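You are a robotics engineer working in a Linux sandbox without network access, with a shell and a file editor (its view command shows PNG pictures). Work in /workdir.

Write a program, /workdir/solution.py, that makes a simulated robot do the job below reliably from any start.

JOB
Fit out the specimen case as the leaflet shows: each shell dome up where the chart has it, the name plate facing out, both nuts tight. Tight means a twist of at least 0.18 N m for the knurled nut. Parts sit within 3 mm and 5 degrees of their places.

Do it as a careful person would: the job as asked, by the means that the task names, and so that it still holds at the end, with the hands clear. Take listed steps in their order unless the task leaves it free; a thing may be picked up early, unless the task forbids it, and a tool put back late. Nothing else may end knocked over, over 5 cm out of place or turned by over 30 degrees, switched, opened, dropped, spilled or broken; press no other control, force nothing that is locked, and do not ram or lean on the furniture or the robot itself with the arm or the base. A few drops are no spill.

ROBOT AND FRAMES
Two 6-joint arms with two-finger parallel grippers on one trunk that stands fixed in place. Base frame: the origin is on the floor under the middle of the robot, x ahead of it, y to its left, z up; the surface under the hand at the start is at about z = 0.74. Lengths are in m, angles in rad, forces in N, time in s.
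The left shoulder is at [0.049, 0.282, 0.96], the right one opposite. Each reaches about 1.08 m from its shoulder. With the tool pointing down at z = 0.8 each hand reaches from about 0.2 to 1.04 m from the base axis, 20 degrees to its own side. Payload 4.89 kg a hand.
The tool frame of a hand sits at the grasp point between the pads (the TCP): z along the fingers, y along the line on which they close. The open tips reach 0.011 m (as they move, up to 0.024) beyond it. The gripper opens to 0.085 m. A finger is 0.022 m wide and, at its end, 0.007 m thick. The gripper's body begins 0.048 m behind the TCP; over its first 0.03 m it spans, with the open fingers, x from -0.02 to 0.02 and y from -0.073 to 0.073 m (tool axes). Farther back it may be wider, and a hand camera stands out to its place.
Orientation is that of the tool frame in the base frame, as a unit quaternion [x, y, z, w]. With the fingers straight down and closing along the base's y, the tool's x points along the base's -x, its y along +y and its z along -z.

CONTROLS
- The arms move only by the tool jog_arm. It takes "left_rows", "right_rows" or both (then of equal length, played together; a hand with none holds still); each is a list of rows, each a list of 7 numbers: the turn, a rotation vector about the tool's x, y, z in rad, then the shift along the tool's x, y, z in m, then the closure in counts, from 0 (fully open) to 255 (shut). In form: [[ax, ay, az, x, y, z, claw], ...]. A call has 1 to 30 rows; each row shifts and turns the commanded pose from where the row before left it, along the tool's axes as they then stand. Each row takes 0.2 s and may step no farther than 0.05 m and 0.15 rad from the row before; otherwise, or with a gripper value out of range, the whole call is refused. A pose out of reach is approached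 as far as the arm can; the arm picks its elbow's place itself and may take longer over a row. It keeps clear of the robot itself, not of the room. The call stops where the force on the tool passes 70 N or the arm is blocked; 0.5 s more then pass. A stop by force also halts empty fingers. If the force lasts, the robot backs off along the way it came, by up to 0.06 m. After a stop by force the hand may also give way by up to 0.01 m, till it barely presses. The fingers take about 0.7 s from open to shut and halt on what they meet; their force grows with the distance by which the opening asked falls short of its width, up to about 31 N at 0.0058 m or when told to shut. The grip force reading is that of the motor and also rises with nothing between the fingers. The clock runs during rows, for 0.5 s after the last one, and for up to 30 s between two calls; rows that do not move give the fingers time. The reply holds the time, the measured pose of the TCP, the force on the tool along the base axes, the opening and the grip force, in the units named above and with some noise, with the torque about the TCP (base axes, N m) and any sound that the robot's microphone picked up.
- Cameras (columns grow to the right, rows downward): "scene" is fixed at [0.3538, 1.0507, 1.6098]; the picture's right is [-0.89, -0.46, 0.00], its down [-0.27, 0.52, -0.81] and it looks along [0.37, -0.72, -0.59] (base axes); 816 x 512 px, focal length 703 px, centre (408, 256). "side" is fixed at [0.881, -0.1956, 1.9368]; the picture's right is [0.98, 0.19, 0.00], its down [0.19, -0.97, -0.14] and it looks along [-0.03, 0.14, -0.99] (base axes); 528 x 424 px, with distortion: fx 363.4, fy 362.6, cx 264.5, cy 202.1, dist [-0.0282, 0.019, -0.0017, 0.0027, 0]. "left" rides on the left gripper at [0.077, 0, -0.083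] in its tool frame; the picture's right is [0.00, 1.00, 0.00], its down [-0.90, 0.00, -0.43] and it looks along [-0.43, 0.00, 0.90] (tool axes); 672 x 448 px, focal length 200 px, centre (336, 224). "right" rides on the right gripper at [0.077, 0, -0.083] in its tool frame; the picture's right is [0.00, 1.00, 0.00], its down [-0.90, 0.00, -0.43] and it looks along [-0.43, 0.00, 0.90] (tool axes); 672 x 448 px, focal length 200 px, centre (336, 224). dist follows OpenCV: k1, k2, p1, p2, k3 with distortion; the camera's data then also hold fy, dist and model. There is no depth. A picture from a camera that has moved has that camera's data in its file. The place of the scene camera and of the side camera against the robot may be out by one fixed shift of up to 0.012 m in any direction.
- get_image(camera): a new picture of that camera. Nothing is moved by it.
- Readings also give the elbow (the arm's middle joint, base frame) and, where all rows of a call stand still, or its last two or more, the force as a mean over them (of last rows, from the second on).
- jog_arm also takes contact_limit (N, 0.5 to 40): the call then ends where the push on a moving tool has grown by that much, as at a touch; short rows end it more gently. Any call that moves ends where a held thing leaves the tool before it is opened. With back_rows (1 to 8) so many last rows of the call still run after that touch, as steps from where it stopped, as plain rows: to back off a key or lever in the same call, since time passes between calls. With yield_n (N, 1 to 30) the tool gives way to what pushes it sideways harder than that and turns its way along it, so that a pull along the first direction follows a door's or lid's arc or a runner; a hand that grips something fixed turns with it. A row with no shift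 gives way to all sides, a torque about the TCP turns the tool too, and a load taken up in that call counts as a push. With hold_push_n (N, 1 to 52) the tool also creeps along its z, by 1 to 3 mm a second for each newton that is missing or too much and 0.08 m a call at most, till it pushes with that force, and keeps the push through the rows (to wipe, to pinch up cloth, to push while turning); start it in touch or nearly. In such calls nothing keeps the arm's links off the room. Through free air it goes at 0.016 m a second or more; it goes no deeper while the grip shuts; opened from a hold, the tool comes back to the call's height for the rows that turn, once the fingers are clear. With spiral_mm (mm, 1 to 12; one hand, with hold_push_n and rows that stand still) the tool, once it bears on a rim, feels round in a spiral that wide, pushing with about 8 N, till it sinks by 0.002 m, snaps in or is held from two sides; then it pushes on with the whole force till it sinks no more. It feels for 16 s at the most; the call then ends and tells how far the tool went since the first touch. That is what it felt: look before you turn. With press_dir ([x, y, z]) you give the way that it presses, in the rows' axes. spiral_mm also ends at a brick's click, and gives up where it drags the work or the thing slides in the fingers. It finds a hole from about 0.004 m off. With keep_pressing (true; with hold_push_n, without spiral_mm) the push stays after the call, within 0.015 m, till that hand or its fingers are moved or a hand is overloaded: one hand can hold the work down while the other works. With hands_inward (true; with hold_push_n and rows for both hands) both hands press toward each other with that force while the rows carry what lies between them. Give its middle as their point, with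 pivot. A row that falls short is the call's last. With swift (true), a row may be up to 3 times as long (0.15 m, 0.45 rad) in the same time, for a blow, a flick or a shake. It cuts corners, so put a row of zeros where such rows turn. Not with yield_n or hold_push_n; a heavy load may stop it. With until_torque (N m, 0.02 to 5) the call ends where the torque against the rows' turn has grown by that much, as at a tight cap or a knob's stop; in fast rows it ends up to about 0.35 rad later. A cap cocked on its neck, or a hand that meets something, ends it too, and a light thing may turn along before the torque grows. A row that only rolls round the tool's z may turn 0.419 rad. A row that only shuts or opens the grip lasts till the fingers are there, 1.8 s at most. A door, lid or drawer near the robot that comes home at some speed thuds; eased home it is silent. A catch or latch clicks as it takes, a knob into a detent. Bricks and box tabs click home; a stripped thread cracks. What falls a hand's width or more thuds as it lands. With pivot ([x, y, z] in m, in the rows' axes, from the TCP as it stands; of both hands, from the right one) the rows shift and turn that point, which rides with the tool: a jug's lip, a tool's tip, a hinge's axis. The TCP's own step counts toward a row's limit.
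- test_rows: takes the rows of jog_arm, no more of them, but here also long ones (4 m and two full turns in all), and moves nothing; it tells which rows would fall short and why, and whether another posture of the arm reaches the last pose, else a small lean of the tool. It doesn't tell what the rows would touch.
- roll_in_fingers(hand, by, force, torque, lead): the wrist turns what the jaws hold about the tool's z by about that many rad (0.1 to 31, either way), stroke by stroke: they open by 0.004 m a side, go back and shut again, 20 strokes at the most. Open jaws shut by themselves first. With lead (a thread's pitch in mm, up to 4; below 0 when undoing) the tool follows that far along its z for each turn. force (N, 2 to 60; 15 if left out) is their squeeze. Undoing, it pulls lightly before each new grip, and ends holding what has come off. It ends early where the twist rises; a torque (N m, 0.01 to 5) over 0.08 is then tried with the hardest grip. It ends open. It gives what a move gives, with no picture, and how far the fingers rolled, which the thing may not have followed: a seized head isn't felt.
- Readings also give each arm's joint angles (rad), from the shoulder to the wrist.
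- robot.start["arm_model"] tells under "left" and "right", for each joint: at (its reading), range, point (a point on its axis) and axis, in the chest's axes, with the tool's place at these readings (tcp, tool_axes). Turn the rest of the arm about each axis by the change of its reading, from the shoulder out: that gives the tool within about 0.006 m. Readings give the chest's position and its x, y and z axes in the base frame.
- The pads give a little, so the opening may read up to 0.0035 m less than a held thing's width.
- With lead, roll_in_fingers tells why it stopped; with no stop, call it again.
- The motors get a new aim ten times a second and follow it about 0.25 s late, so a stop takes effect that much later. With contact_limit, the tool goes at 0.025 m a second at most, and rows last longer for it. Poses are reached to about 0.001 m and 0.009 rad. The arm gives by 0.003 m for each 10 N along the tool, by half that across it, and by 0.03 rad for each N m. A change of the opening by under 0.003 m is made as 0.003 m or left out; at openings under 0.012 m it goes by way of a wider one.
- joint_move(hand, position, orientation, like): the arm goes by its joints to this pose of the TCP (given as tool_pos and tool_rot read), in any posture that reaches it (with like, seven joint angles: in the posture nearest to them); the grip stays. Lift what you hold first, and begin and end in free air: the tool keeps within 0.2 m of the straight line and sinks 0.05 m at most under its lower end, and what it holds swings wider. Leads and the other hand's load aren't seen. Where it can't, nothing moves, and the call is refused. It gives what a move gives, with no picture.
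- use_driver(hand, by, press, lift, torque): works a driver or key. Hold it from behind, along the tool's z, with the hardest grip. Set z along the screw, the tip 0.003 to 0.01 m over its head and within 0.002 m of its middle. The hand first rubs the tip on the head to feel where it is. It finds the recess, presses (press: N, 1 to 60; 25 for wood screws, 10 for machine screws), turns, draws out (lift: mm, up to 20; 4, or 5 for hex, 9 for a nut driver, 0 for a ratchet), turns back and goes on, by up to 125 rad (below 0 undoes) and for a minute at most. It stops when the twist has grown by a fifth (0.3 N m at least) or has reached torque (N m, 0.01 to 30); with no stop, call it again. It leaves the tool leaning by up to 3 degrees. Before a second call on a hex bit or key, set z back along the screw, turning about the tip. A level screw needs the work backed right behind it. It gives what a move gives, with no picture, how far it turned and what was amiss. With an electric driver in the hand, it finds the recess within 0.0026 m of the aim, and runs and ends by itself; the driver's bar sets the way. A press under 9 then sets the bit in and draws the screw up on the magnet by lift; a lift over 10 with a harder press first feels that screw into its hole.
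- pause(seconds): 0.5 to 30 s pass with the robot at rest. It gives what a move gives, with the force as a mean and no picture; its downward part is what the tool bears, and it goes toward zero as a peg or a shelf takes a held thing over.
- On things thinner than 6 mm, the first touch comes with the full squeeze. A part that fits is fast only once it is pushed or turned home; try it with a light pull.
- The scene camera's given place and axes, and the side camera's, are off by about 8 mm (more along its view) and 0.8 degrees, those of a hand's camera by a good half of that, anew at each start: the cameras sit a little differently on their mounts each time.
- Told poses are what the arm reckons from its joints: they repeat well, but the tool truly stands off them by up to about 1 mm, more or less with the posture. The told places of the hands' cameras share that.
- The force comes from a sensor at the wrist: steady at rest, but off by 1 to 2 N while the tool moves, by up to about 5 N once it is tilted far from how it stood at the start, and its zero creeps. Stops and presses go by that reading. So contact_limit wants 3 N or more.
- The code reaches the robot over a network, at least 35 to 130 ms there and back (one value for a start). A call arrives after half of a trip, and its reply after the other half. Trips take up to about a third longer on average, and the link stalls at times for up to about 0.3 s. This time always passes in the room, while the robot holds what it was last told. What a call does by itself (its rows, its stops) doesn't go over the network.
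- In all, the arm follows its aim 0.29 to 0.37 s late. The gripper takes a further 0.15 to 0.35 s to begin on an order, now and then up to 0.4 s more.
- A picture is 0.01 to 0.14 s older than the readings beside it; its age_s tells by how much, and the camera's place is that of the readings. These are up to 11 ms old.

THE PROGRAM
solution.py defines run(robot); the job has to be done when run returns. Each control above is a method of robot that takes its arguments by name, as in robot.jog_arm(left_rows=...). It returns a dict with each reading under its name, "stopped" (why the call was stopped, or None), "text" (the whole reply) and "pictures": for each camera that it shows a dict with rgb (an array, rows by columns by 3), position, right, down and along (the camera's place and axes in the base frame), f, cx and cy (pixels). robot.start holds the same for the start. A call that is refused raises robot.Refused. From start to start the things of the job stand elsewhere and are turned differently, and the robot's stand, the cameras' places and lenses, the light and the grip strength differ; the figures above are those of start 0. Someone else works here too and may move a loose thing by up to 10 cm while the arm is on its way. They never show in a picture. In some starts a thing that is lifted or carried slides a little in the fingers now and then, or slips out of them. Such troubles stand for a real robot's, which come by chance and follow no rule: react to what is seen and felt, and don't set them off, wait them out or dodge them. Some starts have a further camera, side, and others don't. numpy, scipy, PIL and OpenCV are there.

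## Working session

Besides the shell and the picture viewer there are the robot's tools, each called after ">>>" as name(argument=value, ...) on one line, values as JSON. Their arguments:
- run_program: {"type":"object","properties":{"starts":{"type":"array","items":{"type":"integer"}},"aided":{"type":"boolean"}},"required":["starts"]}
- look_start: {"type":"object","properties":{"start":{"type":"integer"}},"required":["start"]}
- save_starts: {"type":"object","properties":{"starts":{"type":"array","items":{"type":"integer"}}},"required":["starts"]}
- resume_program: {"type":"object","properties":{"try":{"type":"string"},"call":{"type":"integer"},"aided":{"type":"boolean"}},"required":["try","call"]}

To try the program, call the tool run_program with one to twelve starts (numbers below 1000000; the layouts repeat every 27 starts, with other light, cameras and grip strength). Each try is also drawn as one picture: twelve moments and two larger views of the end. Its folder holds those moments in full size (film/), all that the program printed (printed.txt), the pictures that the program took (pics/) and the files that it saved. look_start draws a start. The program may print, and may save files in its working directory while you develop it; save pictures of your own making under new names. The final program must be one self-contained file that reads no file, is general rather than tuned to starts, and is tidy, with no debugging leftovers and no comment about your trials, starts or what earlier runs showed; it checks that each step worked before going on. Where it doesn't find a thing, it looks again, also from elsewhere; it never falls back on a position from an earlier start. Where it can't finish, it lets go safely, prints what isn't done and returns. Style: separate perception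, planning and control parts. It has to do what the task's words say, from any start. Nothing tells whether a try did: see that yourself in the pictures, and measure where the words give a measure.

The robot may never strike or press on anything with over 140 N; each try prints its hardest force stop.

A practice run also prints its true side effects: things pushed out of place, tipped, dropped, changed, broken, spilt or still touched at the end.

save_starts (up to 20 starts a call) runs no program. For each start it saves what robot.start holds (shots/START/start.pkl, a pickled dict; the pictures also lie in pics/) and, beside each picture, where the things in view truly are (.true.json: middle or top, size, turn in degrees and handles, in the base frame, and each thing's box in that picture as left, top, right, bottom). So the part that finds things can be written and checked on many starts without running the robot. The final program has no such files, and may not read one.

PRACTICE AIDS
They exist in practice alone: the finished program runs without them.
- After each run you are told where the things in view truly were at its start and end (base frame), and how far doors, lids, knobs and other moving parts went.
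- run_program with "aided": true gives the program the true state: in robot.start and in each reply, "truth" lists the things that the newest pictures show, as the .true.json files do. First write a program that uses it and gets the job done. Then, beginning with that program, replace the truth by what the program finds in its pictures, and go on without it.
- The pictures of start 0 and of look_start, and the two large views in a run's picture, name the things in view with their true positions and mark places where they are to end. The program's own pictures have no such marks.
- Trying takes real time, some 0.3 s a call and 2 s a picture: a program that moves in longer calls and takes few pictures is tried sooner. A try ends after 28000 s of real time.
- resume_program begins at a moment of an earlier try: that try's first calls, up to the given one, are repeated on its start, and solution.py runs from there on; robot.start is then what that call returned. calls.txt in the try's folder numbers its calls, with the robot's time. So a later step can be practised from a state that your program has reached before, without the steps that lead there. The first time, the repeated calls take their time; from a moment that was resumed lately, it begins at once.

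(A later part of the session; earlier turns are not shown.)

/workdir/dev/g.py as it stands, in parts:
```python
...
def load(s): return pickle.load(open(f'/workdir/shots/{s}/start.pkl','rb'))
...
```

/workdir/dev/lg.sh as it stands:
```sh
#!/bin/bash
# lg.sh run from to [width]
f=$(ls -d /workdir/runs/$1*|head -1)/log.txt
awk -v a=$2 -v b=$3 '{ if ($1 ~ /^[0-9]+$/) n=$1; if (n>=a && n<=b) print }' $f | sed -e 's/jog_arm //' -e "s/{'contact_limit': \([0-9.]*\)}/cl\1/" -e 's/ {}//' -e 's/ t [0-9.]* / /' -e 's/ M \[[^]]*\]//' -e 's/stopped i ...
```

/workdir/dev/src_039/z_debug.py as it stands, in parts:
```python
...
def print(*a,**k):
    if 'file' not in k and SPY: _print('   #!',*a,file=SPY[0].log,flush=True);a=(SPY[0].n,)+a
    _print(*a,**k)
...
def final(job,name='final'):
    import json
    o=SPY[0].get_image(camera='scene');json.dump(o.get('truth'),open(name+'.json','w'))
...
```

```bash
cd /workdir/dev; cat src/d_tumbled.py; ls ../runs/039_start247 | head -20; ls ../runs/039_start247/pics | tail -30; ./lg.sh 039_start247 126 190 200 | grep '#' | head -30
```

```text
# ---- Dividers, the plate and the lid after a fall: the outline of the face that is uppermost is looked for.


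@dataclass(eq=False)
class Face:
    """A counter-clockwise outline, its pose in the thing, and the tint by which it stands out."""
    outline: Shape
    frame: np.ndarray
    tint: object


def lightness(colours):
    return colours.mean(axis=-1)


def likeness(colour, spread):
    return lambda colours: np.exp(-0.5 * (((appearance(colours) - colour) / spread) ** 2).sum(axis=-1))


SLATE, WHITE = likeness((-0.95, 0.14, 0.13), (0.35, 0.12, 0.2)), likeness((0.35, -0.05, -0.09), (0.2, 0.08, 0.12))


def loop(corners, z=0.0):
    """The edges round a level polygon; the long ones get their points more thinly."""
    pairs = zip(corners, np.roll(corners, -1, axis=0))
    return [line((*a, z), (*b, z), 1.5 + np.linalg.norm(b - a) / 14) for a, b in pairs]


def strip_faces(strip, notches=(), side=1, tints=(lightness,) * 3):
    """The top, the front and the back of a strip. Its notches are in the upper side (1) or the lower one (-1)."""
    half, thick, height = strip.boxes[0, 1] / MM
    rim = [(x + dx, y) for x in reversed(notches) for dx, y in ((3, height / 2), (3, 0), (-3, 0), (-3, height / 2))]
    flank = side * np.array([(-half, -height / 2), (half, -height / 2), (half, height / 2), *rim, (-half, height / 2)])
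    top = np.array([(-half, -thick), (half, -thick), (half, thick), (-half, thick)])
    front = rigid(turn((np.pi / 2, 0, 0)), (0, -thick * MM, height * MM / 2))
    frames = flat(0, 0, 0, height * MM), front, flat(0, 0, np.pi) @ front
    return [Face(shape_from_mm(loop(corners)), *rest) for corners, *rest in zip((top, flank, flank), frames, tints)]


def lid_faces():
    rail = np.array([(-181.5, 67.5), (181.5, 67.5), (181.5, 77.5), (-181.5, 77.5)])
    rails_and_knob = shape_from_mm([*loop(rail), *loop(-rail), ring((0, 0, 16.6), 11, 12)])
    return [Face(rails_and_knob, flat(0, 0, 0, 7.9 * MM), redness)]


FACES = {LONG_DIVIDER: strip_faces(LONG_DIVIDER, SHORT_SLOTS_MM), SHORT_DIVIDER: strip_faces(SHORT_DIVIDER, (0,), -1),
         PLATE: strip_faces(PLATE, tints=(SLATE, WHITE, SLATE)), LID: lid_faces()}


def face_edges(view, face, blank):
    """The directions in which the face's outline would run along the edges of a picture, but for known bodies."""
    valid = view.clear.astype(np.uint8)
    for body in blank:
        for low, high in body.shape.boxes:
            corners = view.project(apply(body.pose, list(product(*zip(low - MM, high + MM)))))
            cv2.fillConvexPoly(valid, cv2.convexHull(corners.clip(-9999, 9999).astype(np.int32)), 0)
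    tint = face.tint(cv2.GaussianBlur(np.log(view.rgb + 8), (0, 0), 0.7) - view.table_colour())
    slope = cv2.Sobel(tint, -1, 1, 0) + 1j * cv2.Sobel(tint, -1, 0, 1)
    return 1j * slope / np.hypot(abs(slope), 0.4) * valid


def find_face(face, near, doubt, views, blank):
    """The merit and the pose of a face that lies about level near a pose: random poses are bettered step by step."""
    random, count = np.random.default_rng(0), 100000
    length, width, _ = np.maximum(face.outline.points.max(axis=0), 0.012)
    poses = np.tile(np.eye(4), (count, 1, 1))
    angles = random.normal(0, (9 * doubt, 0.012 / length, 10 * DEG), (count, 3)) + (yaw_of(near @ face.frame), 0, 0)
    poses[:, :3, :3] = Rotation.from_euler("ZYX", angles).as_matrix()
    poses[:, :2, 3] = random.normal(near[:2, 3], doubt, (count, 2))
    poses[:, 2, 3] = TABLE + face.frame[2, 3] * face.frame[2, 2] + random.triangular(0, 0.008, 0.055, count)
    spread = np.array([3, 1, 1, 1 / width, 1 / length, 1 / length]) * MM
    edges = [face_edges(view, face, blank) for view in views]
    for blur, keep in zip((3, 2.5, 2, 2, 1.5, 1.5, 1.2, 1, 0.7, 0.5, 0.5),
                          (700, 400, 300, 200, 100, 70, 50, 40, 30, 20, 1)):
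        merits = np.mean([edge_merits(face.outline, poses, *pair, blur, 1) for pair in zip(views, edges)], axis=0)
        merits -= 0.4 * (1 - poses[:, 2, 2])
        best = merits.reshape(-1, 50).argmax(axis=1) + np.arange(0, len(poses), 50)
        best = best[np.argsort(-merits[best])[:keep]]
        steps = random.normal(0, spread * blur, (keep * 50, 6)) * (random.random((keep * 50, 6)) < 0.4)
        poses, kept = stepped(poses[best].repeat(50, axis=0), steps), poses[best[0]]
    return merits[best[0]], kept


def find_fallen(body, doubt, views, blank):
    """The face that a fallen body shows uppermost, with its merit and its pose."""
    matches = [(face, *find_face(face, body.pose, doubt, views, blank)) for face in FACES[body.shape]]
    return max(matches, key=itemgetter(1))


calls.txt
film
film.png
final.json
log.txt
pics
printed.txt
solution.py
state_case.pkl
state_left_camera.pkl
state_right_camera.pkl
state_search_for_the_nuts.pkl
state_search_for_the_shells.pkl
state_survey.pkl
v0003.pkl
v0005.pkl
v0007.pkl
v0009.pkl
v0011.pkl
v0014.pkl
182_right.json
182_right.png
184_right.json
184_right.png
186_right.json
186_right.png
188_right.json
188_right.png
193_right.json
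193_right.png
195_right.json
195_right.png
197_right.json
197_right.png
199_right.json
199_right.png
201_right.json
201_right.png
206_right.json
206_right.png
208_right.json
208_right.png
210_right.json
210_right.png
212_right.json
212_right.png
214_right.json
214_right.png
219_scene.json
219_scene.png
   # fallen 2 0.31 (834.7 -342.4 762.1 yaw 5.86) tilt [ 5.78  0.53 -0.03] from (835.1 -302.3 756.7 yaw -173.50)
   # fallen 1 0.65 (836.6 -340.2 758.3 yaw -173.82) tilt [-2.253e+01 -9.000e-02 -2.000e-02] from (835.1 -302.3 756.7 yaw -173.50)
   # edges 25.26
   # edges 26.12
   # edges 0.00
   #! long divider: the right hand missed its grip
   # refit case False (708.7 -48.8 739.8 yaw -87.29) 0.95 325 moved 0.33
   # fallen 0 0.55 (836.5 -338.8 774.0 yaw -174.05) tilt [ 0.01  0.22 -0.  ] from (835.2 -326.6 758.6 yaw -173.82)
   #! long divider: a part is out of reach
   # refit case False (708.9 -48.8 740.0 yaw -87.27) 0.95 326 moved 0.18
   # fallen 0 0.55 (838.1 -338.4 774.0 yaw -174.08) tilt [-1.73 -0.08 -0.  ] from (836.5 -338.8 748.0 yaw -174.05)
   #! long divider: a part is out of reach
   # refit case False (708.7 -48.6 739.9 yaw -87.27) 0.96 322 moved 0.31
   # fallen 0 0.56 (836.9 -338.6 774.0 yaw -174.13) tilt [ 0.96  0.17 -0.  ] from (838.1 -338.4 748.0 yaw -174.08)
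   #! long divider: a part is out of reach
   #! FAILED ['long divider']
```

```bash
cd /workdir/dev; cat off.py | head -60; cat dr.py; cat mont.py; sed -n 1,140p src/e_plan.py
```

```text
# offline helpers
import glob,pickle,json,sys,time,os
for _f in sorted(glob.glob('/workdir/dev/src/[a-y]_*.py')): exec(compile(open(_f).read(),_f,'exec'))
def V(f,cam):
    p=pickle.load(open(f,'rb'));return View(p,cam,p['tp'],p['gap'])
def truth(s):
    out={}
    for f in glob.glob(f'/workdir/shots/{s}/pics/*.true.json'):
        d=json.load(open(f));d=d if isinstance(d,list) else d.get('things',d)
        for t in d: out[(t['name'],tuple(t['centre']))]=t
    return list(out.values())
def draw(view,bodies,sc=2):
    im=cv2.resize(view.rgb[:,:,::-1].astype(np.uint8),None,fx=sc,fy=sc,interpolation=cv2.INTER_CUBIC)
    for b in bodies:
        P=apply(b.pose,b.shape.points);uv=view.project(P);ok=view.sees(uv)&~hidden_behind(P,view.pose[:3,3],bodies)
        for u in uv[ok]: cv2.circle(im,tuple(np.round((u+.5)*sc-.5).astype(int)),1,(255,0,0),-1)
    return np.ascontiguousarray(im[::-1,::-1])
def sheet(ims,cols,name='a'):
    ims=list(ims)
    while len(ims)%cols: ims.append(ims[0]*0)
    cv2.imwrite(f'/workdir/v/{name}.png',np.vstack([np.hstack(ims[i:i+cols]) for i in range(0,len(ims),cols)]))
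def ps(p): return '(%.1f %.1f %.1f yaw %.2f)'%(*(p[:3,3]*1000),yaw_of(p)/DEG)
def ms(c):
    d=inverse(CAMERA_MOUNT)@c.mount;return np.round(np.r_[d[:3,3],turn_vector(d[:3,:3])]*1000,1)
def W(run,n):
    f=glob.glob(f'/workdir/runs/{run}*/v{n:04d}.pkl')[0];d=pickle.load(open(f,'rb'));c=Camera();c.mount=d['mount']
    Rc=d['tool'][:3,:3]@CAMERA_MOUNT[:3,:3]
    return View(dict(rgb=d['rgb'],right=Rc[:,0],down=Rc[:,1],along=Rc[:,2],f=200.1,cx=336,cy=224),c,d['tool'][:3,3],d['gap'])
def state(run,st): return pickle.load(open(glob.glob(f'/workdir/runs/{run}*/state_{st}.pkl')[0],'rb'))[1]
from off import *
import re
def drops(pat='029'):
    out=[]
    for run in sorted(glob.glob(f'/workdir/runs/{pat}*'),key=lambda r:int(r.split('start')[1])):
        sh={}
        for l in open(run+'/log.txt'):
            m=re.match(r'\s+# SHOT (\w+) (\d+)',l)
            if m: sh.setdefault(m[1],[]).append(int(m[2]))
        for tag,ns in sh.items(): out.append((run,tag,ns,pickle.load(open(run+f'/drop_{tag}.pkl','rb'))))
    return out
def WV(run,n):
    d=pickle.load(open(run+f'/v{n:04d}.pkl','rb'));c=Camera();c.mount=d['mount']
    Rc=d['tool'][:3,:3]@CAMERA_MOUNT[:3,:3]
    v=View(dict(rgb=d['rgb'],right=Rc[:,0],down=Rc[:,1],along=Rc[:,2],f=200.1,cx=336,cy=224),c,d['tool'][:3,3],d['gap']);v.truth=d['truth'];return v
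if __name__=='__main__':
    ims=[]
    for i,(run,tag,ns,d) in enumerate(drops()):
        v=WV(run,ns[0]);name={'0':'long divider','5':'name plate'}.get(tag,'short divider')
        T=min((t for t in v.truth if t['name']==name),key=lambda t:np.hypot(*(np.array(t['centre'][:2])-d[0][:2,3]))+.02*abs(wrap(t['yaw']*DEG-yaw_of(d[0]),np.pi)),default=None)
        if T: print(i,run.split('_')[-1],tag,'from',ps(d[0]),'moved',np.round((np.array(T['centre'])-np.r_[d[0][:2,3],TABLE])*1e3),'dyaw %.0f'%(wrap(T['yaw']*DEG-yaw_of(d[0]))/DEG),'tilt',T['tilt'],T['foot_top_z'])
        u=v.project(np.r_[d[0][:2,3],.76]).astype(int)
        im=cv2.getRectSubPix(v.rgb[:,:,::-1].astype(np.uint8),(220,170),(float(u[0]),float(u[1])))[::-1,::-1]
        im=cv2.resize(np.ascontiguousarray(im),None,fx=1.5,fy=1.5,interpolation=cv2.INTER_CUBIC);cv2.putText(im,f'{i}',(3,18),0,.7,(0,0,255),2);ims.append(im)
    sheet(ims,6)
import sys,pickle,cv2,numpy as np
def rd(f):
    if f.endswith('.pkl'): return pickle.load(open(f,'rb'))['rgb'][:,:,::-1].copy()
    return cv2.imread(f)
if __name__=='__main__':
    out,cols,scale,crop=sys.argv[1],int(sys.argv[2]),float(sys.argv[3]),sys.argv[4]
    ims=[]
    for f in sys.argv[5:]:
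        im=rd(f)
        if crop not in('-','r'):
            x0,y0,x1,y1=map(int,crop.rstrip('r').split(',')); im=im[y0:y1,x0:x1]
        if crop.endswith('r'): im=im[::-1,::-1]
        im=cv2.resize(im,None,fx=scale,fy=scale,interpolation=cv2.INTER_CUBIC if scale>1 else cv2.INTER_AREA)
        cv2.putText(im,f.split('/')[-1][:-4],(4,14),0,0.5,(0,255,255),1); ims.append(im)
    while len(ims)%cols: ims.append(ims[0]*0)
    cv2.imwrite('/workdir/v/'+out+'.png',np.vstack([np.hstack(ims[i:i+cols]) for i in range(0,len(ims),cols)]))
# ======================================================================================
# Planning
# ======================================================================================

SIDES = {"left": 1, "right": -1}
TOOL_DOWN = np.diag([-1.0, 1.0, -1.0])
OPEN = 0.085
CLEAR_Z = TABLE + 0.09
CARRY_Z = TABLE + STUD_TOP + 0.01
TALLEST_SHELL = max(shell.height for shell in SHELLS.values()) * MM
CAMERA_BACK = CAMERA_MOUNT[0, 3]


def tool_pose(x, y, z, yaw=0.0, lean=0.0):
    """Fingers down. At yaw 0 they close along y and the camera is on the robot's side; a lean points them ahead."""
    return rigid(turn(yaw * UP) @ turn((0, -lean, 0)) @ TOOL_DOWN, (x, y, z))


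def tool_yaw(pose):
    return np.arctan2(-pose[0, 1], pose[1, 1])


def shoulder(side):
    return np.array([0.06, 0.42 * SIDES[side], 0.96])


def within_reach(side, pose):
    """Whether the upper arm and the forearm together span the way to the wrist, and the wrist can roll so far."""
    wrist = pose[:3, 3] - 0.242 * pose[:3, 2] - shoulder(side)
    bearing = np.arctan2(wrist[1], wrist[0]) + SIDES[side] * np.arcsin(0.134 / max(np.hypot(*wrist[:2]), 0.14))
    outward, sideways = turn(bearing * UP).T[:2]
    offset = np.cross(pose[:3, 2], sideways)
    span = wrist - 0.1 * offset / np.linalg.norm(offset)
    return np.hypot(span @ outward, span[2]) < 0.808 and abs(tool_yaw(pose) - bearing) < 165 * DEG


def pulled_in(side, pose):
    """The pose, moved toward the shoulder as far as reach demands."""
    inward = np.r_[shoulder(side)[:2] - pose[:2, 3], 0]
    for share in np.arange(0, 0.5, 0.002):
        if within_reach(side, shifted(pose, share * inward)):
            return shifted(pose, share * inward)
    return pose


def look_pose(side, place, height, yaw=0.0, lean=0.0):
    """The camera about that high over the place."""
    x, y = place[:2, 3] + CAMERA_BACK * np.array([np.cos(yaw), np.sin(yaw)])
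    return pulled_in(side, tool_pose(x, y, TABLE + height + CAMERA_MOUNT[2, 3], yaw, lean))


def grip_at(x, y, z, yaw, lean, gap):
    """The tool in a thing's frame, with the lowest edge of its fingertips at that height."""
    tips = tool_pose(x, y, z + FINGER_HALF_WIDTH * abs(np.sin(lean)), yaw, lean)
    return shifted(tips, -tip_reach(gap) * tips[:3, 2])


def squared(pose, yaw=-90 * DEG):
    """The pose of a thing that looks the same from both ends, taken the way round that is nearer to the yaw."""
    return pose if abs(wrap(yaw_of(pose) - yaw)) <= 90 * DEG else pose @ flat(0, 0, np.pi)


def first_in_reach(side, grips, poses, lift=0.02):
    """The first grip with which the hand reaches the thing in all these poses, and a little above them."""
    for grip in grips:
        if all(within_reach(side, raised(pose @ grip, height)) for pose in poses for height in (0, lift)):
            return grip
    return None


LEANS = np.arange(0, 36, 3) * DEG


def knob_grips():
    """For a squared lid."""
    return [grip_at(0, 0, 7 * MM, 90 * DEG, lean, 22 * MM) for lean in LEANS]


def swayed(grip):
    """A grip on a strip, and the same swayed to either side about the fingertips, for a little more reach."""
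    tips, sways = rigid(position=apply(grip, (0, 0, 0.02))), np.array([0, 3, -3, 5, -5, 7, -7, 9, -9]) * DEG
    return [tips @ nudge((0, 0, 0, sway, 0, 0)) @ inverse(tips) @ grip for sway in sways]


def face_grip(strip, along=0.0, yaw=0.0, lean=0.0):
    """By the faces of a standing strip, as low as its seat allows."""
    return grip_at(along, 0, PLATE_HEIGHT - 7 * MM if strip.shape is PLATE else 9 * MM, yaw, lean, 5 * MM)


OFF_CENTRE = 17 * MM
GRIP_PLACES = {LONG_DIVIDER: np.array([0, 12, -12, -40, -65]) * MM, PLATE: np.zeros(1),
               SHORT_DIVIDER: np.array([1, -1, 2, -2, -3]) * OFF_CENTRE}
HAND_OVER = rigid(turn((45 * DEG, 0, 0)), (0.72, 0, TABLE + 0.11))


def roomiest_grip(strip, obstacles):
    """The first of the grips on a standing strip that leaves the open fingers room, or else the least cramped."""
    def room(along):
        fingers = apply(strip.pose, [(along + x, y, 0) for x in (-0.011, 0.011) for y in (-0.022, 0.022)])
        return min(clearance(fingers, obstacles, strip.pose[2, 3] + 9 * MM).min(), 2 * MM)

    return face_grip(strip, max(GRIP_PLACES[strip.shape], key=room))


def roomiest_shift(strip, obstacles):
    """The short level shift that takes a strip farthest from what stands round it."""
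    points, shifts = apply(strip.pose, strip.shape.points), ring((0, 0, 0), 0.025, 12)[0]
    return max(shifts, key=lambda shift: clearance(points + shift, obstacles).clip(max=0.03).mean())


def edge_grips(strip, face):
    """Across a lying strip, with room left for a grip off its centre: the tool, and the strip once it is squeezed."""
    _, thick, height = strip.shape.boxes[0, 1]
    pose = strip.pose @ face.frame
    deviations = sorted(product((0, 9, -9, 18, -18), repeat=3), key=lambda angles: np.abs(angles) @ (2, 1, 2))
    for x in (-23 * MM, -45 * MM, 57 * MM)[:1 if strip.shape is PLATE else 3]:
        middle = flat(x * face.frame[0, 0], 0, 0, -thick)
        for sway, lean, twist in np.array(deviations) * DEG:
            settled = pose @ middle @ nudge((0, 0, 0, sway - pose[2, 1] / 2, 0, twist))
            grip = first_in_reach("right", [grip_at(0, 0, -thick, 0, lean, height)], [settled], 0.03)
            if grip is not None:
                yield settled @ grip, settled @ inverse(face.frame @ middle)
                break


def wall_grips():
    """For the near wall of a squared case, left of its middle."""
    return [grip_at(x * MM, -74 * MM, 22 * MM, 0, lean, 11 * MM) for lean in LEANS for x in (-52, -72)]


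def lid_parking(case_start, case_now):
    """A place for the lid behind the case, on the ground that the case has left free."""
    start, now = squared(case_start), squared(case_now)
    corners = np.array([(x, -0.078, 0) for x in (-0.182, 0.182)])
    for share in np.arange(0.5, 1.001, 0.02):
        place = flat(*((1 - share) * now[:2, 3] + share * start[:2, 3]),
                     (1 - share) * yaw_of(now) + share * yaw_of(start), TABLE)
        if apply(inverse(now) @ place, corners)[:, 1].min() > 0.1:
            break
    return place
```

```bash
cd /workdir/dev; ls ../runs/039_start247/pics | tr '\n' ' ' | sed 's/\S*json//g'; grep -n "long divider" ../runs/039_start247/log.txt | head; cat ../runs/039_start247/final.json | head -c 1500
```

```text
 000_left.png  000_right.png  000_scene.png  000_side.png  003_right.png  006_right.png  009_right.png  011_right.png  014_right.png  018_left.png  021_left.png  024_left.png  026_left.png  030_right.png  038_left.png  051_left.png  064_left.png  067_left.png  069_left.png  072_left.png  076_right.png  078_right.png  081_right.png  083_right.png  085_right.png  088_right.png  090_right.png  094_left.png  096_left.png  099_left.png  102_right.png  114_right.png  116_right.png  118_right.png  120_right.png  123_right.png  126_right.png  128_right.png  130_right.png  132_right.png  147_right.png  149_right.png  152_right.png  154_right.png  156_right.png  159_right.png  161_right.png  163_right.png  165_right.png  180_right.png  182_right.png  184_right.png  186_right.png  188_right.png  193_right.png  195_right.png  197_right.png  199_right.png  201_right.png  206_right.png  208_right.png  210_right.png  212_right.png  214_right.png  219_scene.png 107:   #! long divider: the right hand was stopped in row 6 (right hand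): the held thing left the tool; the commanded pose is now the measured one
144:   #! long divider: the fingers found no room beside a fallen part
180:   #! long divider: the right hand missed its grip
195:   #! long divider: a part is out of reach
210:   #! long divider: a part is out of reach
225:   #! long divider: a part is out of reach
228:   #! FAILED ['long divider']
[{"name": "specimen case", "centre": [0.706, -0.049, 0.767], "size": [0.368, 0.166, 0.054], "yaw": -87.0, "tilt": 0, "foot_top_z": [0.74, 0.794]}, {"name": "long divider", "centre": [0.839, -0.338, 0.761], "size": [0.328, 0.005, 0.026], "yaw": 6.0, "tilt": 180, "foot_top_z": [0.748, 0.774]}, {"name": "short divider", "centre": [0.966, -0.413, 0.761], "size": [0.145, 0.005, 0.026], "yaw": -84.0, "tilt": 0, "foot_top_z": [0.748, 0.774]}, {"name": "short divider", "centre": [0.924, -0.417, 0.761], "size": [0.145, 0.005, 0.026], "yaw": -84.0, "tilt": 0, "foot_top_z": [0.748, 0.774]}, {"name": "short divider", "centre": [0.883, -0.421, 0.761], "size": [0.145, 0.005, 0.026], "yaw": -84.0, "tilt": 0, "foot_top_z": [0.748, 0.774]}, {"name": "short divider", "centre": [0.841, -0.427, 0.761], "size": [0.145, 0.005, 0.026], "yaw": -84.0, "tilt": 0, "foot_top_z": [0.748, 0.774]}, {"name": "name plate", "centre": [0.777, -0.433, 0.762], "size": [0.06, 0.004, 0.028], "yaw": -84.0, "tilt": 0, "foot_top_z": [0.748, 0.776]}, {"name": "fan scallop", "centre": [0.755, 0.323, 0.746], "size": [0.036, 0.036, 0.012], "yaw": 87.0, "tilt": 0, "foot_top_z": [0.74, 0.752]}, {"name": "young paua", "centre": [0.973, 0.175, 0.747], "size": [0.048, 0.034, 0.014], "yaw": 2.0, "tilt": 0, "foot_top_z": [0.74, 0.754]}, {"name": "rock mussel", "centre": [0.926, 0.453, 0.747], "size": [0.05, 0.024, 0.014], "yaw": 52.0, "tilt": 0, "foot_top_z":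 [0.74, 0.753]}, {"name": "ribbed cockle", "centre": [0.817, 0.244, 0.
```

```bash
cd /workdir/dev; python3 mont.py a 2 1.5 100,60,570,400r ../runs/039_start247/v0079.pkl ../runs/039_start247/v0091.pkl ../runs/039_start247/v0093.pkl ../runs/039_start247/v0097.pkl
```

```text
(no output)
```

View /workdir/v/a.png

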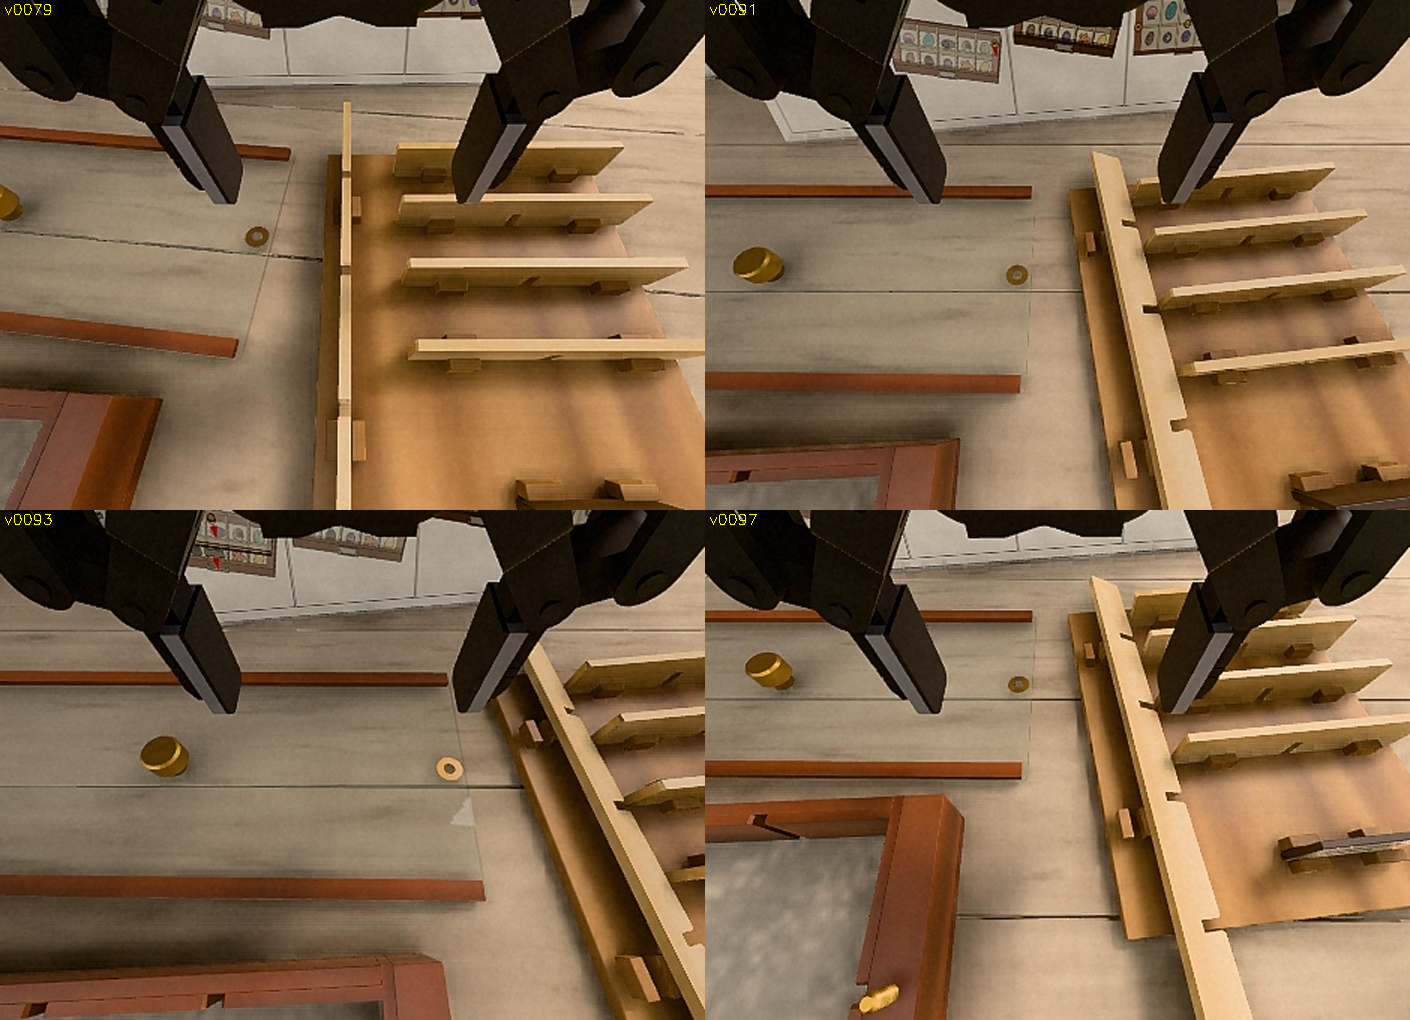

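```bash
cd /workdir/dev; cat ../runs/039_start253/printed.txt | cut -c1-200; grep -n "force\b.*70\|STOP\|stopped" ../runs/039_start253/log.txt | cut -c1-200 | head -20; ./lg.sh 039_start253 690 800 170 | cut -c1-170 | head -120
```

```text
147 short divider 3: the right hand was stopped in row 6 (right hand): the held thing left the tool; the commanded pose is now the measured one
165 short divider 3: the right hand was stopped in row 11 (right hand): the held thing left the tool; the commanded pose is now the measured one
310 placing the spotted cowrie: the left hand was stopped in row 6 (left hand): the held thing left the tool; the commanded pose is now the measured one
332 placing the spotted cowrie: the left hand was stopped in row 6 (left hand): the held thing left the tool; the commanded pose is now the measured one
360 placing the ribbed cockle: the left hand was stopped in row 15 (left hand): the held thing left the tool; the commanded pose is now the measured one
393 placing the ribbed cockle: the left hand was stopped in row 6 (left hand): the held thing left the tool; the commanded pose is now the measured one
404 placing the rock mussel: the left hand was stopped in row 8 (left hand): the held thing left the tool; the commanded pose is now the measured one
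416 placing the rock mussel: the left hand was stopped in row 3 (left hand): the held thing left the tool; the commanded pose is now the measured one
441 placing the fan scallop: the left hand was stopped in row 26 (left hand): the held thing left the tool; the commanded pose is now the measured one
513 placing the spotted cowrie: the left hand was stopped in row 6 (left hand): the held thing left the tool; the commanded pose is now the measured one
578 placing the rock mussel: the left hand missed its grip
588 placing the rock mussel: the left hand missed its grip
720 first nut: the first nut is not where it was
781 second nut: the second nut is not where it was
809 second nut: the second nut wasn't found
832 second nut: the second nut is not where it was
859 second nut: the second nut wasn't found
882 second nut: the second nut is not where it was
909 second nut: the second nut wasn't found
911 FAILED ['second nut']
53:43 jog_arm right 6 {'contact_limit': 3} t 104.2 [0.896, 0.0505, 0.7733] [-0.002, 0.991, 0.0, 0.133] F [0.6, 0.2, -2.0] M [0.06, 0.1, -0.01] gap 0.0227 24.5 stopped in row 6 (right hand): the force 
117:89 jog_arm right 13 {'contact_limit': 6} t 194.2 [0.7067, 0.0728, 0.8106] [0.719, -0.695, 0.001, -0.001] F [-0.4, -0.3, 1.0] M [0.08, -0.03, -0.01] gap 0.0048 22.2 stopped in row 8 (right hand): t
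126:95 jog_arm right 8 {'contact_limit': 8} t 209.5 [0.7162, 0.0726, 0.7805] [0.719, -0.695, 0.001, 0.0] F [0.1, 0.3, 0.8] M [-0.05, -0.01, 0.0] gap 0.0048 22.4 stopped in row 8 (right hand): the forc
145:108 jog_arm right 13 {'contact_limit': 6} t 236.3 [0.7289, 0.1787, 0.8136] [-0.016, 1.0, -0.001, -0.001] F [0.4, 0.1, 0.8] M [0.0, 0.17, 0.0] gap 0.0048 23.0 stopped in row 7 (right hand): the for
159:116 jog_arm right 8 {'contact_limit': 8} t 253.0 [0.7321, 0.1688, 0.7842] [-0.017, 1.0, -0.001, 0.002] F [0.5, -0.5, 0.6] M [0.05, 0.03, 0.0] gap 0.0048 21.8 stopped in row 8 (right hand): the for
177:128 jog_arm right 13 {'contact_limit': 6} t 276.6 [0.7321, 0.1126, 0.8103] [-0.016, 1.0, -0.001, 0.0] F [0.1, -0.2, 0.4] M [0.03, 0.01, 0.0] gap 0.0048 22.4 stopped in row 8 (right hand): the forc
196:138 jog_arm right 8 {'contact_limit': 8} t 294.2 [0.733, 0.1035, 0.7806] [-0.02, 1.0, -0.002, -0.001] F [-0.3, -0.5, 0.9] M [0.05, -0.02, -0.01] gap 0.0048 22.3 stopped in row 8 (right hand): the 
208:147 jog_arm right 24 {} t 309.4 [0.8781, -0.2828, 0.8375] [0.65, 0.76, 0.001, 0.0] F [0.1, -0.8, -0.6] M [0.13, -0.01, 0.0] gap 0.0 19.4 stopped in row 6 (right hand): the held thing left the tool
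209:   #! short divider 3: the right hand was stopped in row 6 (right hand): the held thing left the tool; the commanded pose is now the measured one
229:165 jog_arm right 23 {} t 346.5 [0.8332, -0.18, 0.8369] [0.472, 0.881, -0.001, 0.0] F [0.9, -0.1, -0.9] M [0.04, 0.13, -0.02] gap 0.0 19.4 stopped in row 11 (right hand): the held thing left the t
230:   #! short divider 3: the right hand was stopped in row 11 (right hand): the held thing left the tool; the commanded pose is now the measured one
265:194 jog_arm left 13 {'contact_limit': 6} t 410.4 [0.7333, 0.0464, 0.8114] [-0.016, 1.0, -0.001, 0.001] F [0.2, -0.1, 1.7] M [0.01, 0.09, 0.01] gap 0.0048 22.8 stopped in row 8 (left hand): the for
290:207 jog_arm left 8 {'contact_limit': 8} t 430.3 [0.7325, 0.0369, 0.7814] [-0.021, 1.0, -0.001, 0.002] F [0.2, 0.0, 1.1] M [0.01, 0.06, 0.01] gap 0.0048 22.2 stopped in row 8 (left hand): the force
314:222 jog_arm right 13 {'contact_limit': 6} t 459.9 [0.738, -0.0191, 0.8107] [-0.018, 1.0, -0.003, 0.001] F [0.3, -0.5, 1.1] M [0.09, 0.06, -0.01] gap 0.0048 21.7 stopped in row 7 (right hand): the 
323:228 jog_arm right 8 {'contact_limit': 8} t 475.2 [0.7381, -0.0289, 0.7808] [-0.018, 1.0, -0.004, 0.0] F [0.4, 0.0, 1.0] M [-0.01, 0.05, 0.03] gap 0.0048 22.2 stopped in row 8 (right hand): the for
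333:235 jog_arm left 14 {'contact_limit': 3} t 493.0 [0.883, 0.2925, 0.762] [0.633, 0.774, -0.001, 0.004] F [0.0, -0.7, 1.2] M [0.07, 0.01, 0.0] gap 0.0403 0.2 stopped in row 14 (left hand): the force
345:243 jog_arm left 16 {'contact_limit': 3} t 510.7 [0.6867, -0.0635, 0.7715] [0.693, 0.721, 0.001, 0.002] F [0.2, -0.4, 1.6] M [0.06, 0.01, 0.01] gap 0.028 25.2 stopped in row 16 (left hand): the fo
358:251 jog_arm left 14 {'contact_limit': 3} t 527.5 [0.8141, 0.3136, 0.7605] [-0.12, 0.993, 0.0, -0.001] F [-0.1, -0.4, 1.2] M [0.08, -0.01, -0.01] gap 0.0512 0.5 stopped in row 14 (left hand): the f
368:258 jog_arm left 16 {'contact_limit': 3} t 544.7 [0.6848, 0.0017, 0.7706] [-0.433, 0.901, 0.001, 0.001] F [0.1, -0.2, 1.9] M [0.04, 0.02, 0.01] gap 0.0397 24.2 stopped in row 16 (left hand): the f
377:264 jog_arm left 17 {'contact_limit': 3} t 557.6 [0.6848, 0.0014, 0.7695] [-0.43, 0.903, 0.001, 0.0] F [0.1, 0.0, 1.3] M [0.01, 0.04, 0.02] gap 0.0435 0.1 stopped in row 17 (left hand): the force 
690 get_image scene
691 right 17 [0.8663,-0.006,0.8453] [-0.001,1.0,-0.001,-0.001] F [0.8,-0.3,-0.1] gap 0.0845 0.1
692 get_image right
   # refit lid False (901.8 51.0 739.2 yaw -89.54) 0.91 253 moved 0.82
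693 right 5 [0.896,0.0511,0.7972] [-0.005,0.991,-0.001,0.131] F [1.7,-0.5,-0.7] gap 0.0403 0.1
694 right 11 cl4.0 [0.8959,0.0507,0.772] [-0.005,0.991,-0.001,0.131] F [1.4,-0.2,-0.6] gap 0.04 0.1
695 right 1 [0.8959,0.0507,0.7721] [-0.005,0.991,-0.001,0.131] F [0.6,0.0,-0.8] gap 0.0227 25.0
696 right 3 [0.8955,0.0509,0.7915] [-0.005,0.992,-0.001,0.13] F [1.2,-0.2,-3.8] gap 0.0227 25.1
697 right 13 [0.7132,0.0653,0.8354] [-0.025,0.991,0.0,0.132] F [1.7,0.3,-3.8] gap 0.0227 25.0
698 right 1 cl8 [0.7123,0.066,0.8309] [-0.025,0.991,0.0,0.132] F [1.4,0.3,-3.7] gap 0.0227 25.3
699 get_image right
   # refit case False (717.9 66.5 739.8 yaw -87.28) 0.86 254 moved 0.80
   # part (-0.2 0.9 20.5 yaw -0.24) 0.92 191 grip (0.6 -6.5 32.4 yaw -89.70) tilt [-0.02 -0.29]
700 right 1 [0.7115,0.0661,0.8297] [-0.025,0.991,0.0,0.132] F [1.3,-0.2,-3.4] gap 0.0227 25.2
701 get_image right
   # refit case False (717.8 66.4 739.6 yaw -87.35) 0.83 252 moved 0.14
   # part (-0.4 0.2 19.2 yaw -0.18) 0.86 191 grip (0.6 -6.5 32.4 yaw -89.71) tilt [-0.02 -0.28]
702 right 5 cl3 [0.7117,0.0664,0.8258] [-0.025,0.991,0.0,0.132] F [1.4,-0.3,-3.5] gap 0.0227 25.0
703 right 28 [0.7103,0.0659,0.8235] [-0.026,0.991,0.0,0.132] F [3.8,0.8,-4.1] gap 0.0227 24.9
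704 right 13 [0.7119,0.066,0.8228] [-0.028,0.991,0.0,0.131] F [1.4,0.1,-4.0] gap 0.0227 24.5
705 right 9 cl8 [0.7115,0.0658,0.8102] [-0.027,0.991,0.002,0.131] F [1.6,-0.1,-1.8] gap 0.0227 25.1 TOUCH 9
   # lid (-0.2 0.3 -0.2 yaw 0.17)
706 right 1 [0.7116,0.0659,0.8102] [-0.029,0.991,-0.002,0.129] F [1.4,-0.2,-0.2] gap 0.04 0.1
707 right 1 [0.7113,0.0659,0.8402] [-0.029,0.991,-0.002,0.129] F [0.6,0.0,-1.2] gap 0.04 0.1
   # DONE lid
   # studs (717.8 66.4 740.0 yaw -87.35) (697.8 66.4 740.0 yaw -87.35)
708 right 5 [0.7946,0.0665,0.8844] [-0.001,1.0,-0.003,0.001] F [0.7,-0.4,-0.4] gap 0.0851 0.0
709 get_image right
   # refit lid False (717.4 66.4 777.7 yaw -87.22) 0.92 220 moved 0.36
710 right 5 [0.7178,0.0662,0.834] [-0.025,1.0,-0.003,0.002] F [0.6,0.2,0.1] gap 0.0403 0.0
711 right 11 cl4.0 [0.7173,0.0662,0.8082] [-0.025,1.0,-0.003,0.001] F [0.8,0.0,-0.2] gap 0.0403 0.0
712 right 1 [0.7173,0.0662,0.8082] [-0.025,1.0,-0.003,0.001] F [0.6,-0.5,0.2] gap 0.0227 25.3
713 right 4 cl15 [0.6993,0.0661,0.8081] [-0.024,1.0,-0.003,0.003] F [5.4,0.9,-0.7] gap 0.0227 25.1
714 right 1 [0.6982,0.0664,0.8079] [-0.024,1.0,-0.003,0.003] F [1.4,-0.6,-0.3] gap 0.04 0.1
715 right 1 [0.698,0.0662,0.8373] [-0.024,1.0,-0.003,0.003] F [0.6,0.0,-0.6] gap 0.04 0.2
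716 right 5 [0.7745,0.0666,0.8965] [-0.001,1.0,-0.002,-0.002] F [0.2,-0.1,-0.2] gap 0.0851 0.0
717 get_image right
   # refit case False (699.7 65.7 740.2 yaw -87.65) 0.83 1080 moved 1.34
   # DONE studs
718 right 18 [0.5603,-0.4991,0.9825] [-0.001,1.0,-0.002,-0.001] F [1.4,0.4,-0.3] gap 0.0851 0.1
719 left 21 [0.6963,-0.2301,0.8214] [-0.001,1.0,0.0,0.0] F [0.6,-0.2,0.8] gap 0.0848 0.1
720 get_image left
   # sight first nut 0.02 (653.1 -265.4 740.0 yaw 0.00) 0.35 in case (328.9 -60.1 -0.0 yaw 87.65) 
   # sight first nut 0.11 (653.1 -265.4 740.0 yaw 0.00) 0.35 in case (328.9 -60.1 -0.0 yaw 87.65) 
   #! first nut: the first nut is not where it was
721 left 2 [0.6929,-0.2261,0.8512] [-0.001,1.0,-0.001,0.001] F [0.5,-0.4,0.8] gap 0.0848 0.1
722 right 2 [0.5605,-0.4988,0.9825] [-0.001,1.0,-0.002,-0.001] F [1.4,-0.1,-0.4] gap 0.0851 0.1
723 left 16 [0.8796,0.2668,0.9199] [-0.001,1.0,0.0,0.0] F [0.3,-0.3,0.8] gap 0.0848 0.2
724 get_image left
725 left 9 [0.859,0.5167,0.95] [-0.001,1.0,-0.001,0.0] F [0.0,-0.5,0.6] gap 0.0848 0.1
726 get_image left
727 left 6 [0.7397,0.4258,0.9195] [-0.001,1.0,0.0,0.001] F [0.4,-0.3,0.8] gap 0.0848 0.1
728 get_image left
729 left 12 [0.8582,0.0644,0.9801] [-0.001,1.0,0.0,0.001] F [0.0,-0.1,1.1] gap 0.0848 0.0
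730 get_image left
731 left 16 [0.5594,0.5002,0.9797] [-0.001,1.0,-0.001,0.001] F [0.3,-0.4,1.0] gap 0.0848 0.0
732 right 9 [0.7397,-0.296,0.9303] [-0.001,1.0,-0.002,-0.001] F [0.7,-0.2,0.4] gap 0.0851 0.0
733 get_image right
734 right 8 [0.8805,-0.4746,0.9509] [-0.001,1.0,-0.003,0.001] F [0.9,-0.3,-0.8] gap 0.0851 0.1
735 get_image right
736 right 6 [0.7398,-0.4953,0.9311] [-0.001,1.0,-0.003,0.002] F [0.9,-0.3,0.2] gap 0.0851 0.0
737 get_image right
738 right 13 [0.8812,-0.1218,0.9789] [-0.001,1.0,-0.003,0.001] F [0.5,0.0,-0.2] gap 0.0851 0.0
739 get_image right
   # found True first nut (790.0 -422.5 740.0 yaw 0.00)
740 right 11 [0.8681,-0.4234,0.8226] [-0.001,1.0,-0.002,0.001] F [0.4,0.4,0.5] gap 0.0851 0.1
741 get_image right
   # sight first nut 0.02 (790.8 -422.2 740.0 yaw 0.00) 0.79 in case (491.2 71.0 -0.0 yaw 87.65) 
742 right 4 [0.7915,-0.423,0.7925] [-0.001,1.0,-0.003,0.001] F [0.8,-0.2,0.1] gap 0.0384 0.0
743 right 14 cl3 [0.7918,-0.4231,0.7627] [-0.001,1.0,-0.002,0.001] F [0.7,0.4,0.2] gap 0.0384 0.1 TOUCH 14
   # down width 26.00 opening 38.00 room 6.00 high 0.54 yaw -0.00
744 right 1 [0.7918,-0.4231,0.7639] [-0.001,1.0,-0.003,0.001] F [0.5,0.3,-0.2] gap 0.0384 0.1
745 right 1 [0.7918,-0.4231,0.764] [-0.001,1.0,-0.003,0.001] F [1.0,0.7,0.1] gap 0.0259 25.1
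   # gap 25.90
746 right 28 [0.8387,-0.0096,0.7933] [-0.001,1.0,-0.006,0.003] F [1.0,-0.3,-0.1] gap 0.0259 24.4
747 right 1 [0.8409,0.0102,0.7958] [-0.001,1.0,-0.006,0.003] F [0.4,0.0,-0.7] gap 0.0259 25.0
748 right 3 cl8 [0.8408,0.0105,0.784] [-0.001,1.0,-0.006,0.003] F [0.4,0.1,-0.7] gap 0.0259 24.9
749 right 10 cl3 [0.8405,0.0099,0.7641] [-0.001,1.0,-0.005,0.003] F [1.0,0.0,0.7] gap 0.0259 24.8 TOUCH 10
   # put 4.32 25.90
750 right 1 [0.8405,0.0099,0.7641] [-0.001,1.0,-0.005,0.003] F [0.4,0.0,0.0] gap 0.0296 0.1
751 right 4 [0.8405,0.01,0.7984] [-0.001,1.0,-0.006,0.003] F [0.8,0.1,-0.7] gap 0.0296 0.0
752 right 18 [0.5597,-0.4996,0.9821] [-0.001,1.0,-0.005,0.001] F [1.1,0.4,-0.6] gap 0.0851 0.1
753 left 17 [0.8808,0.0274,0.8217] [0.0,1.0,0.0,0.0] F [-0.1,-0.2,1.3] gap 0.0848 0.1
754 get_image left
   # sight first nut 0.02 (839.2 9.9 740.0 yaw 0.00) 0.79 in case (61.4 137.1 -0.0 yaw 87.65) 
755 left 4 [0.8397,0.0105,0.7923] [-0.001,1.0,-0.001,-0.001] F [0.6,-0.2,0.8] gap 0.0381 0.1
756 left 14 cl3 [0.8396,0.0106,0.7623] [-0.001,1.0,0.0,0.0] F [0.4,-0.3,2.0] gap 0.0381 0.1 TOUCH 14
   # down width 26.00 opening 38.00 room 6.00 high 0.02 yaw -0.00
757 left 1 [0.8398,0.0105,0.7635] [-0.001,1.0,-0.001,0.0] F [0.3,-0.3,0.9] gap 0.0381 0.1
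758 left 1 [0.8399,0.0105,0.7636] [-0.001,1.0,-0.001,0.0] F [0.4,-0.2,1.2] gap 0.0259 24.5
   # gap 25.90
759 left 24 [0.6941,0.24,0.8343] [-0.001,1.0,-0.001,0.0] F [1.0,-0.2,0.6] gap 0.0259 24.9
760 get_image left
   # refit case False (700.3 66.1 740.4 yaw -87.69) 0.72 802 moved 0.72
   # refit case True (700.3 66.1 740.4 yaw -87.68) 0.73 802 moved 0.73
761 left 1 [0.6943,0.241,0.8235] [-0.001,1.0,-0.001,-0.001] F [0.5,-0.5,0.8] gap 0.0259 24.4
762 left 16 cl3 [0.6939,0.2403,0.8164] [-0.001,1.0,-0.001,-0.001] F [0.2,-0.6,1.1] gap 0.0259 24.9 TOUCH 11
   # nut (-0.4 -0.1 10.4 yaw 87.69)
763 left 28 [0.693,0.2411,0.817] [-0.001,1.0,-0.001,0.0] F [2.6,-1.5,3.0] gap 0.0259 24.4
764 left 13 [0.6948,0.2399,0.8159] [-0.001,1.0,-0.002,0.001] F [2.1,-2.3,0.7] gap 0.0259 25.6
765 left 10 cl3 [0.6947,0.2401,0.8137] [-0.001,1.0,-0.002,0.001] F [0.2,-0.2,0.4] gap 0.0256 24.8 TOUCH 5
   # nut (-0.1 0.8 7.7 yaw 87.69)
766 roll_in_fingers left 0 {'hand': 'left','by': 31,'lead': 1.0,'torque': 0.2604} [0.695,0.2395,0.8118] [0.984,0.176,0.002,-0.005] F [0.5,-0.5,0.8] gap 0.0387 0.0
767 roll_in_fingers left 0 {'hand': 'left','by': 31,'lead': 1.0,'torque': 0.2604} [0.6947,0.2399,0.8108] [0.984,0.176,0.006,0.0] F [0.2,-0.2,0.7] gap 0.0387 0.0
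768 roll_in_fingers left 0 {'hand': 'left','by': 31,'lead': 1.0,'torque': 0.2604} [0.694,0.2405,0.8106] [0.12,0.993,0.004,0.006] F [0.1,-0.4,0.5] gap 0.0387 0.0 the twist
769 left 14 [0.694,0.2403,0.8107] [0.239,0.971,0.002,0.006] F [0.0,-0.7,0.9] gap 0.0387 0.0
770 left 1 [0.694,0.2405,0.8108] [0.239,0.971,0.003,0.006] F [0.3,0.5,1.0] gap 0.0259 24.4
771 left 16 {'until_torque': 0.28} [0.6942,0.2404,0.8107] [0.377,0.926,0.003,0.005] F [1.1,-0.8,0.8] gap 0.0256 24.8
772 left 1 [0.6942,0.2404,0.8107] [0.381,0.925,0.003,0.005] F [0.4,-0.5,1.0] gap 0.0355 0.0
773 left 1 [0.694,0.2404,0.8355] [0.381,0.925,0.003,0.005] F [0.3,-0.5,0.4] gap 0.0355 0.0
774 left 1 [0.6941,0.2404,0.8357] [0.381,0.925,0.003,0.005] F [0.4,-0.3,0.3] gap 0.0147 0.2
775 left 28 cl3 [0.6941,0.2402,0.8302] [0.251,0.968,0.004,0.003] F [0.3,-0.3,0.6] gap 0.0147 0.1
776 left 28 cl3 [0.6938,0.2406,0.8238] [0.115,0.993,0.002,0.001] F [0.4,-0.6,0.7] gap 0.0147 0.0
777 left 24 cl3 [0.6935,0.2407,0.8218] [0.083,0.997,0.001,0.001] F [0.5,-0.3,1.2] gap 0.0147 0.1 TOUCH 9
778 left 1 [0.6935,0.2406,0.8521] [0.078,0.997,0.002,0.001] F [0.6,-1.0,0.6] gap 0.0147 0.1
   # proud -0.08 True
   # DONE first nut
779 left 10 [0.5589,0.4998,0.9806] [-0.003,1.0,-0.001,-0.003] F [0.5,-0.6,0.5] gap 0.0851 0.2
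780 right 11 [0.8673,-0.4221,0.8224] [-0.002,1.0,-0.003,0.001] F [1.1,0.0,0.0] gap 0.0851 0.1
781 get_image right
```

```bash
cd /workdir/dev; ./lg.sh 039_start253 781 912 170 | grep '#' | cut -c1-200; grep -n "found False" ../runs/039_start253/log.txt | cut -c1-200; python3 - <<'E'
import json
for t in json.load(open('/workdir/runs/039_start253/final.json')): print(t['name'],t['centre'],t['yaw'],t['tilt'])
E
python3 mont.py a 2 1.5 100,60,570,400r ../runs/039_start253/v0720.pkl ../runs/039_start253/v0733.pkl ../runs/039_start253/v0737.pkl ../runs/039_start253/v0832.pkl
```

```text
   # sight second nut 0.02 (759.8 -386.6 740.0 yaw 0.00) -0.28 in case (454.7 41.2 -0.0 yaw 87.69) 
   # sight second nut 0.11 (847.2 -344.9 740.0 yaw 0.00) 0.18 in case (416.6 130.2 -0.0 yaw 87.69) 
   #! second nut: the second nut is not where it was
   # found True
   # rummage second nut (700.3 65.3 782.0 yaw 0.00) 0.29
   #! second nut: the second nut wasn't found
   # found True second nut (653.5 -265.0 740.0 yaw 0.00)
   # sight second nut 0.02 (653.6 -264.9 740.0 yaw 0.00) 0.41 in case (328.8 -60.0 -0.0 yaw 87.69) 
   # sight second nut 0.11 (653.6 -264.9 740.0 yaw 0.00) 0.41 in case (328.8 -60.0 -0.0 yaw 87.69) 
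   #! second nut: the second nut is not where it was
   # found True
   # rummage second nut (699.8 65.3 782.0 yaw 0.00) 0.28
   #! second nut: the second nut wasn't found
   # found True second nut (653.5 -265.0 740.0 yaw 0.00)
   # sight second nut 0.02 (653.6 -265.4 740.0 yaw 0.00) 0.38 in case (329.3 -60.0 -0.0 yaw 87.69) 
   # sight second nut 0.11 (653.6 -265.4 740.0 yaw 0.00) 0.38 in case (329.3 -60.0 -0.0 yaw 87.69) 
   #! second nut: the second nut is not where it was
   # found True
   # rummage second nut (699.8 65.8 782.0 yaw 0.00) 0.29
   #! second nut: the second nut wasn't found
   #! FAILED ['second nut']
87:   # found False first nut (653.5 -265.0 740.0 yaw 0.00) second nut (790.0 -422.5 740.0 yaw 0.00)
96:   # found False fan scallop (672.0 506.0 740.0 yaw 0.00) young paua (816.0 392.0 740.0 yaw 0.00) rock mussel (748.0 516.0 740.0 yaw 0.00) ribbed cockle (946.0 274.0 740.0 yaw 0.00) sea urchin (864
specimen case [0.697, 0.066, 0.767] -88.0 0
long divider [0.701, 0.066, 0.761] 92.0 0
short divider [0.704, -0.031, 0.761] 2.0 0
short divider [0.702, 0.034, 0.761] 2.0 0
short divider [0.699, 0.099, 0.761] 2.0 0
short divider [0.697, 0.164, 0.761] 2.0 0
name plate [0.619, 0.063, 0.762] -88.0 0
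fan scallop [0.732, 0.198, 0.754] -20.0 0
young paua [0.735, 0.133, 0.755] -83.0 0
rock mussel [0.737, 0.067, 0.755] 92.0 0
ribbed cockle [0.74, 0.002, 0.756] -83.0 0
sea urchin [0.741, -0.062, 0.758] -169.0 0
spotted cowrie [0.66, 0.196, 0.757] 91.0 0
turban snail [0.663, 0.131, 0.76] -27.0 0
violet snail [0.666, 0.064, 0.758] -17.0 0
cushion star [0.669, -0.001, 0.754] -39.0 0
```

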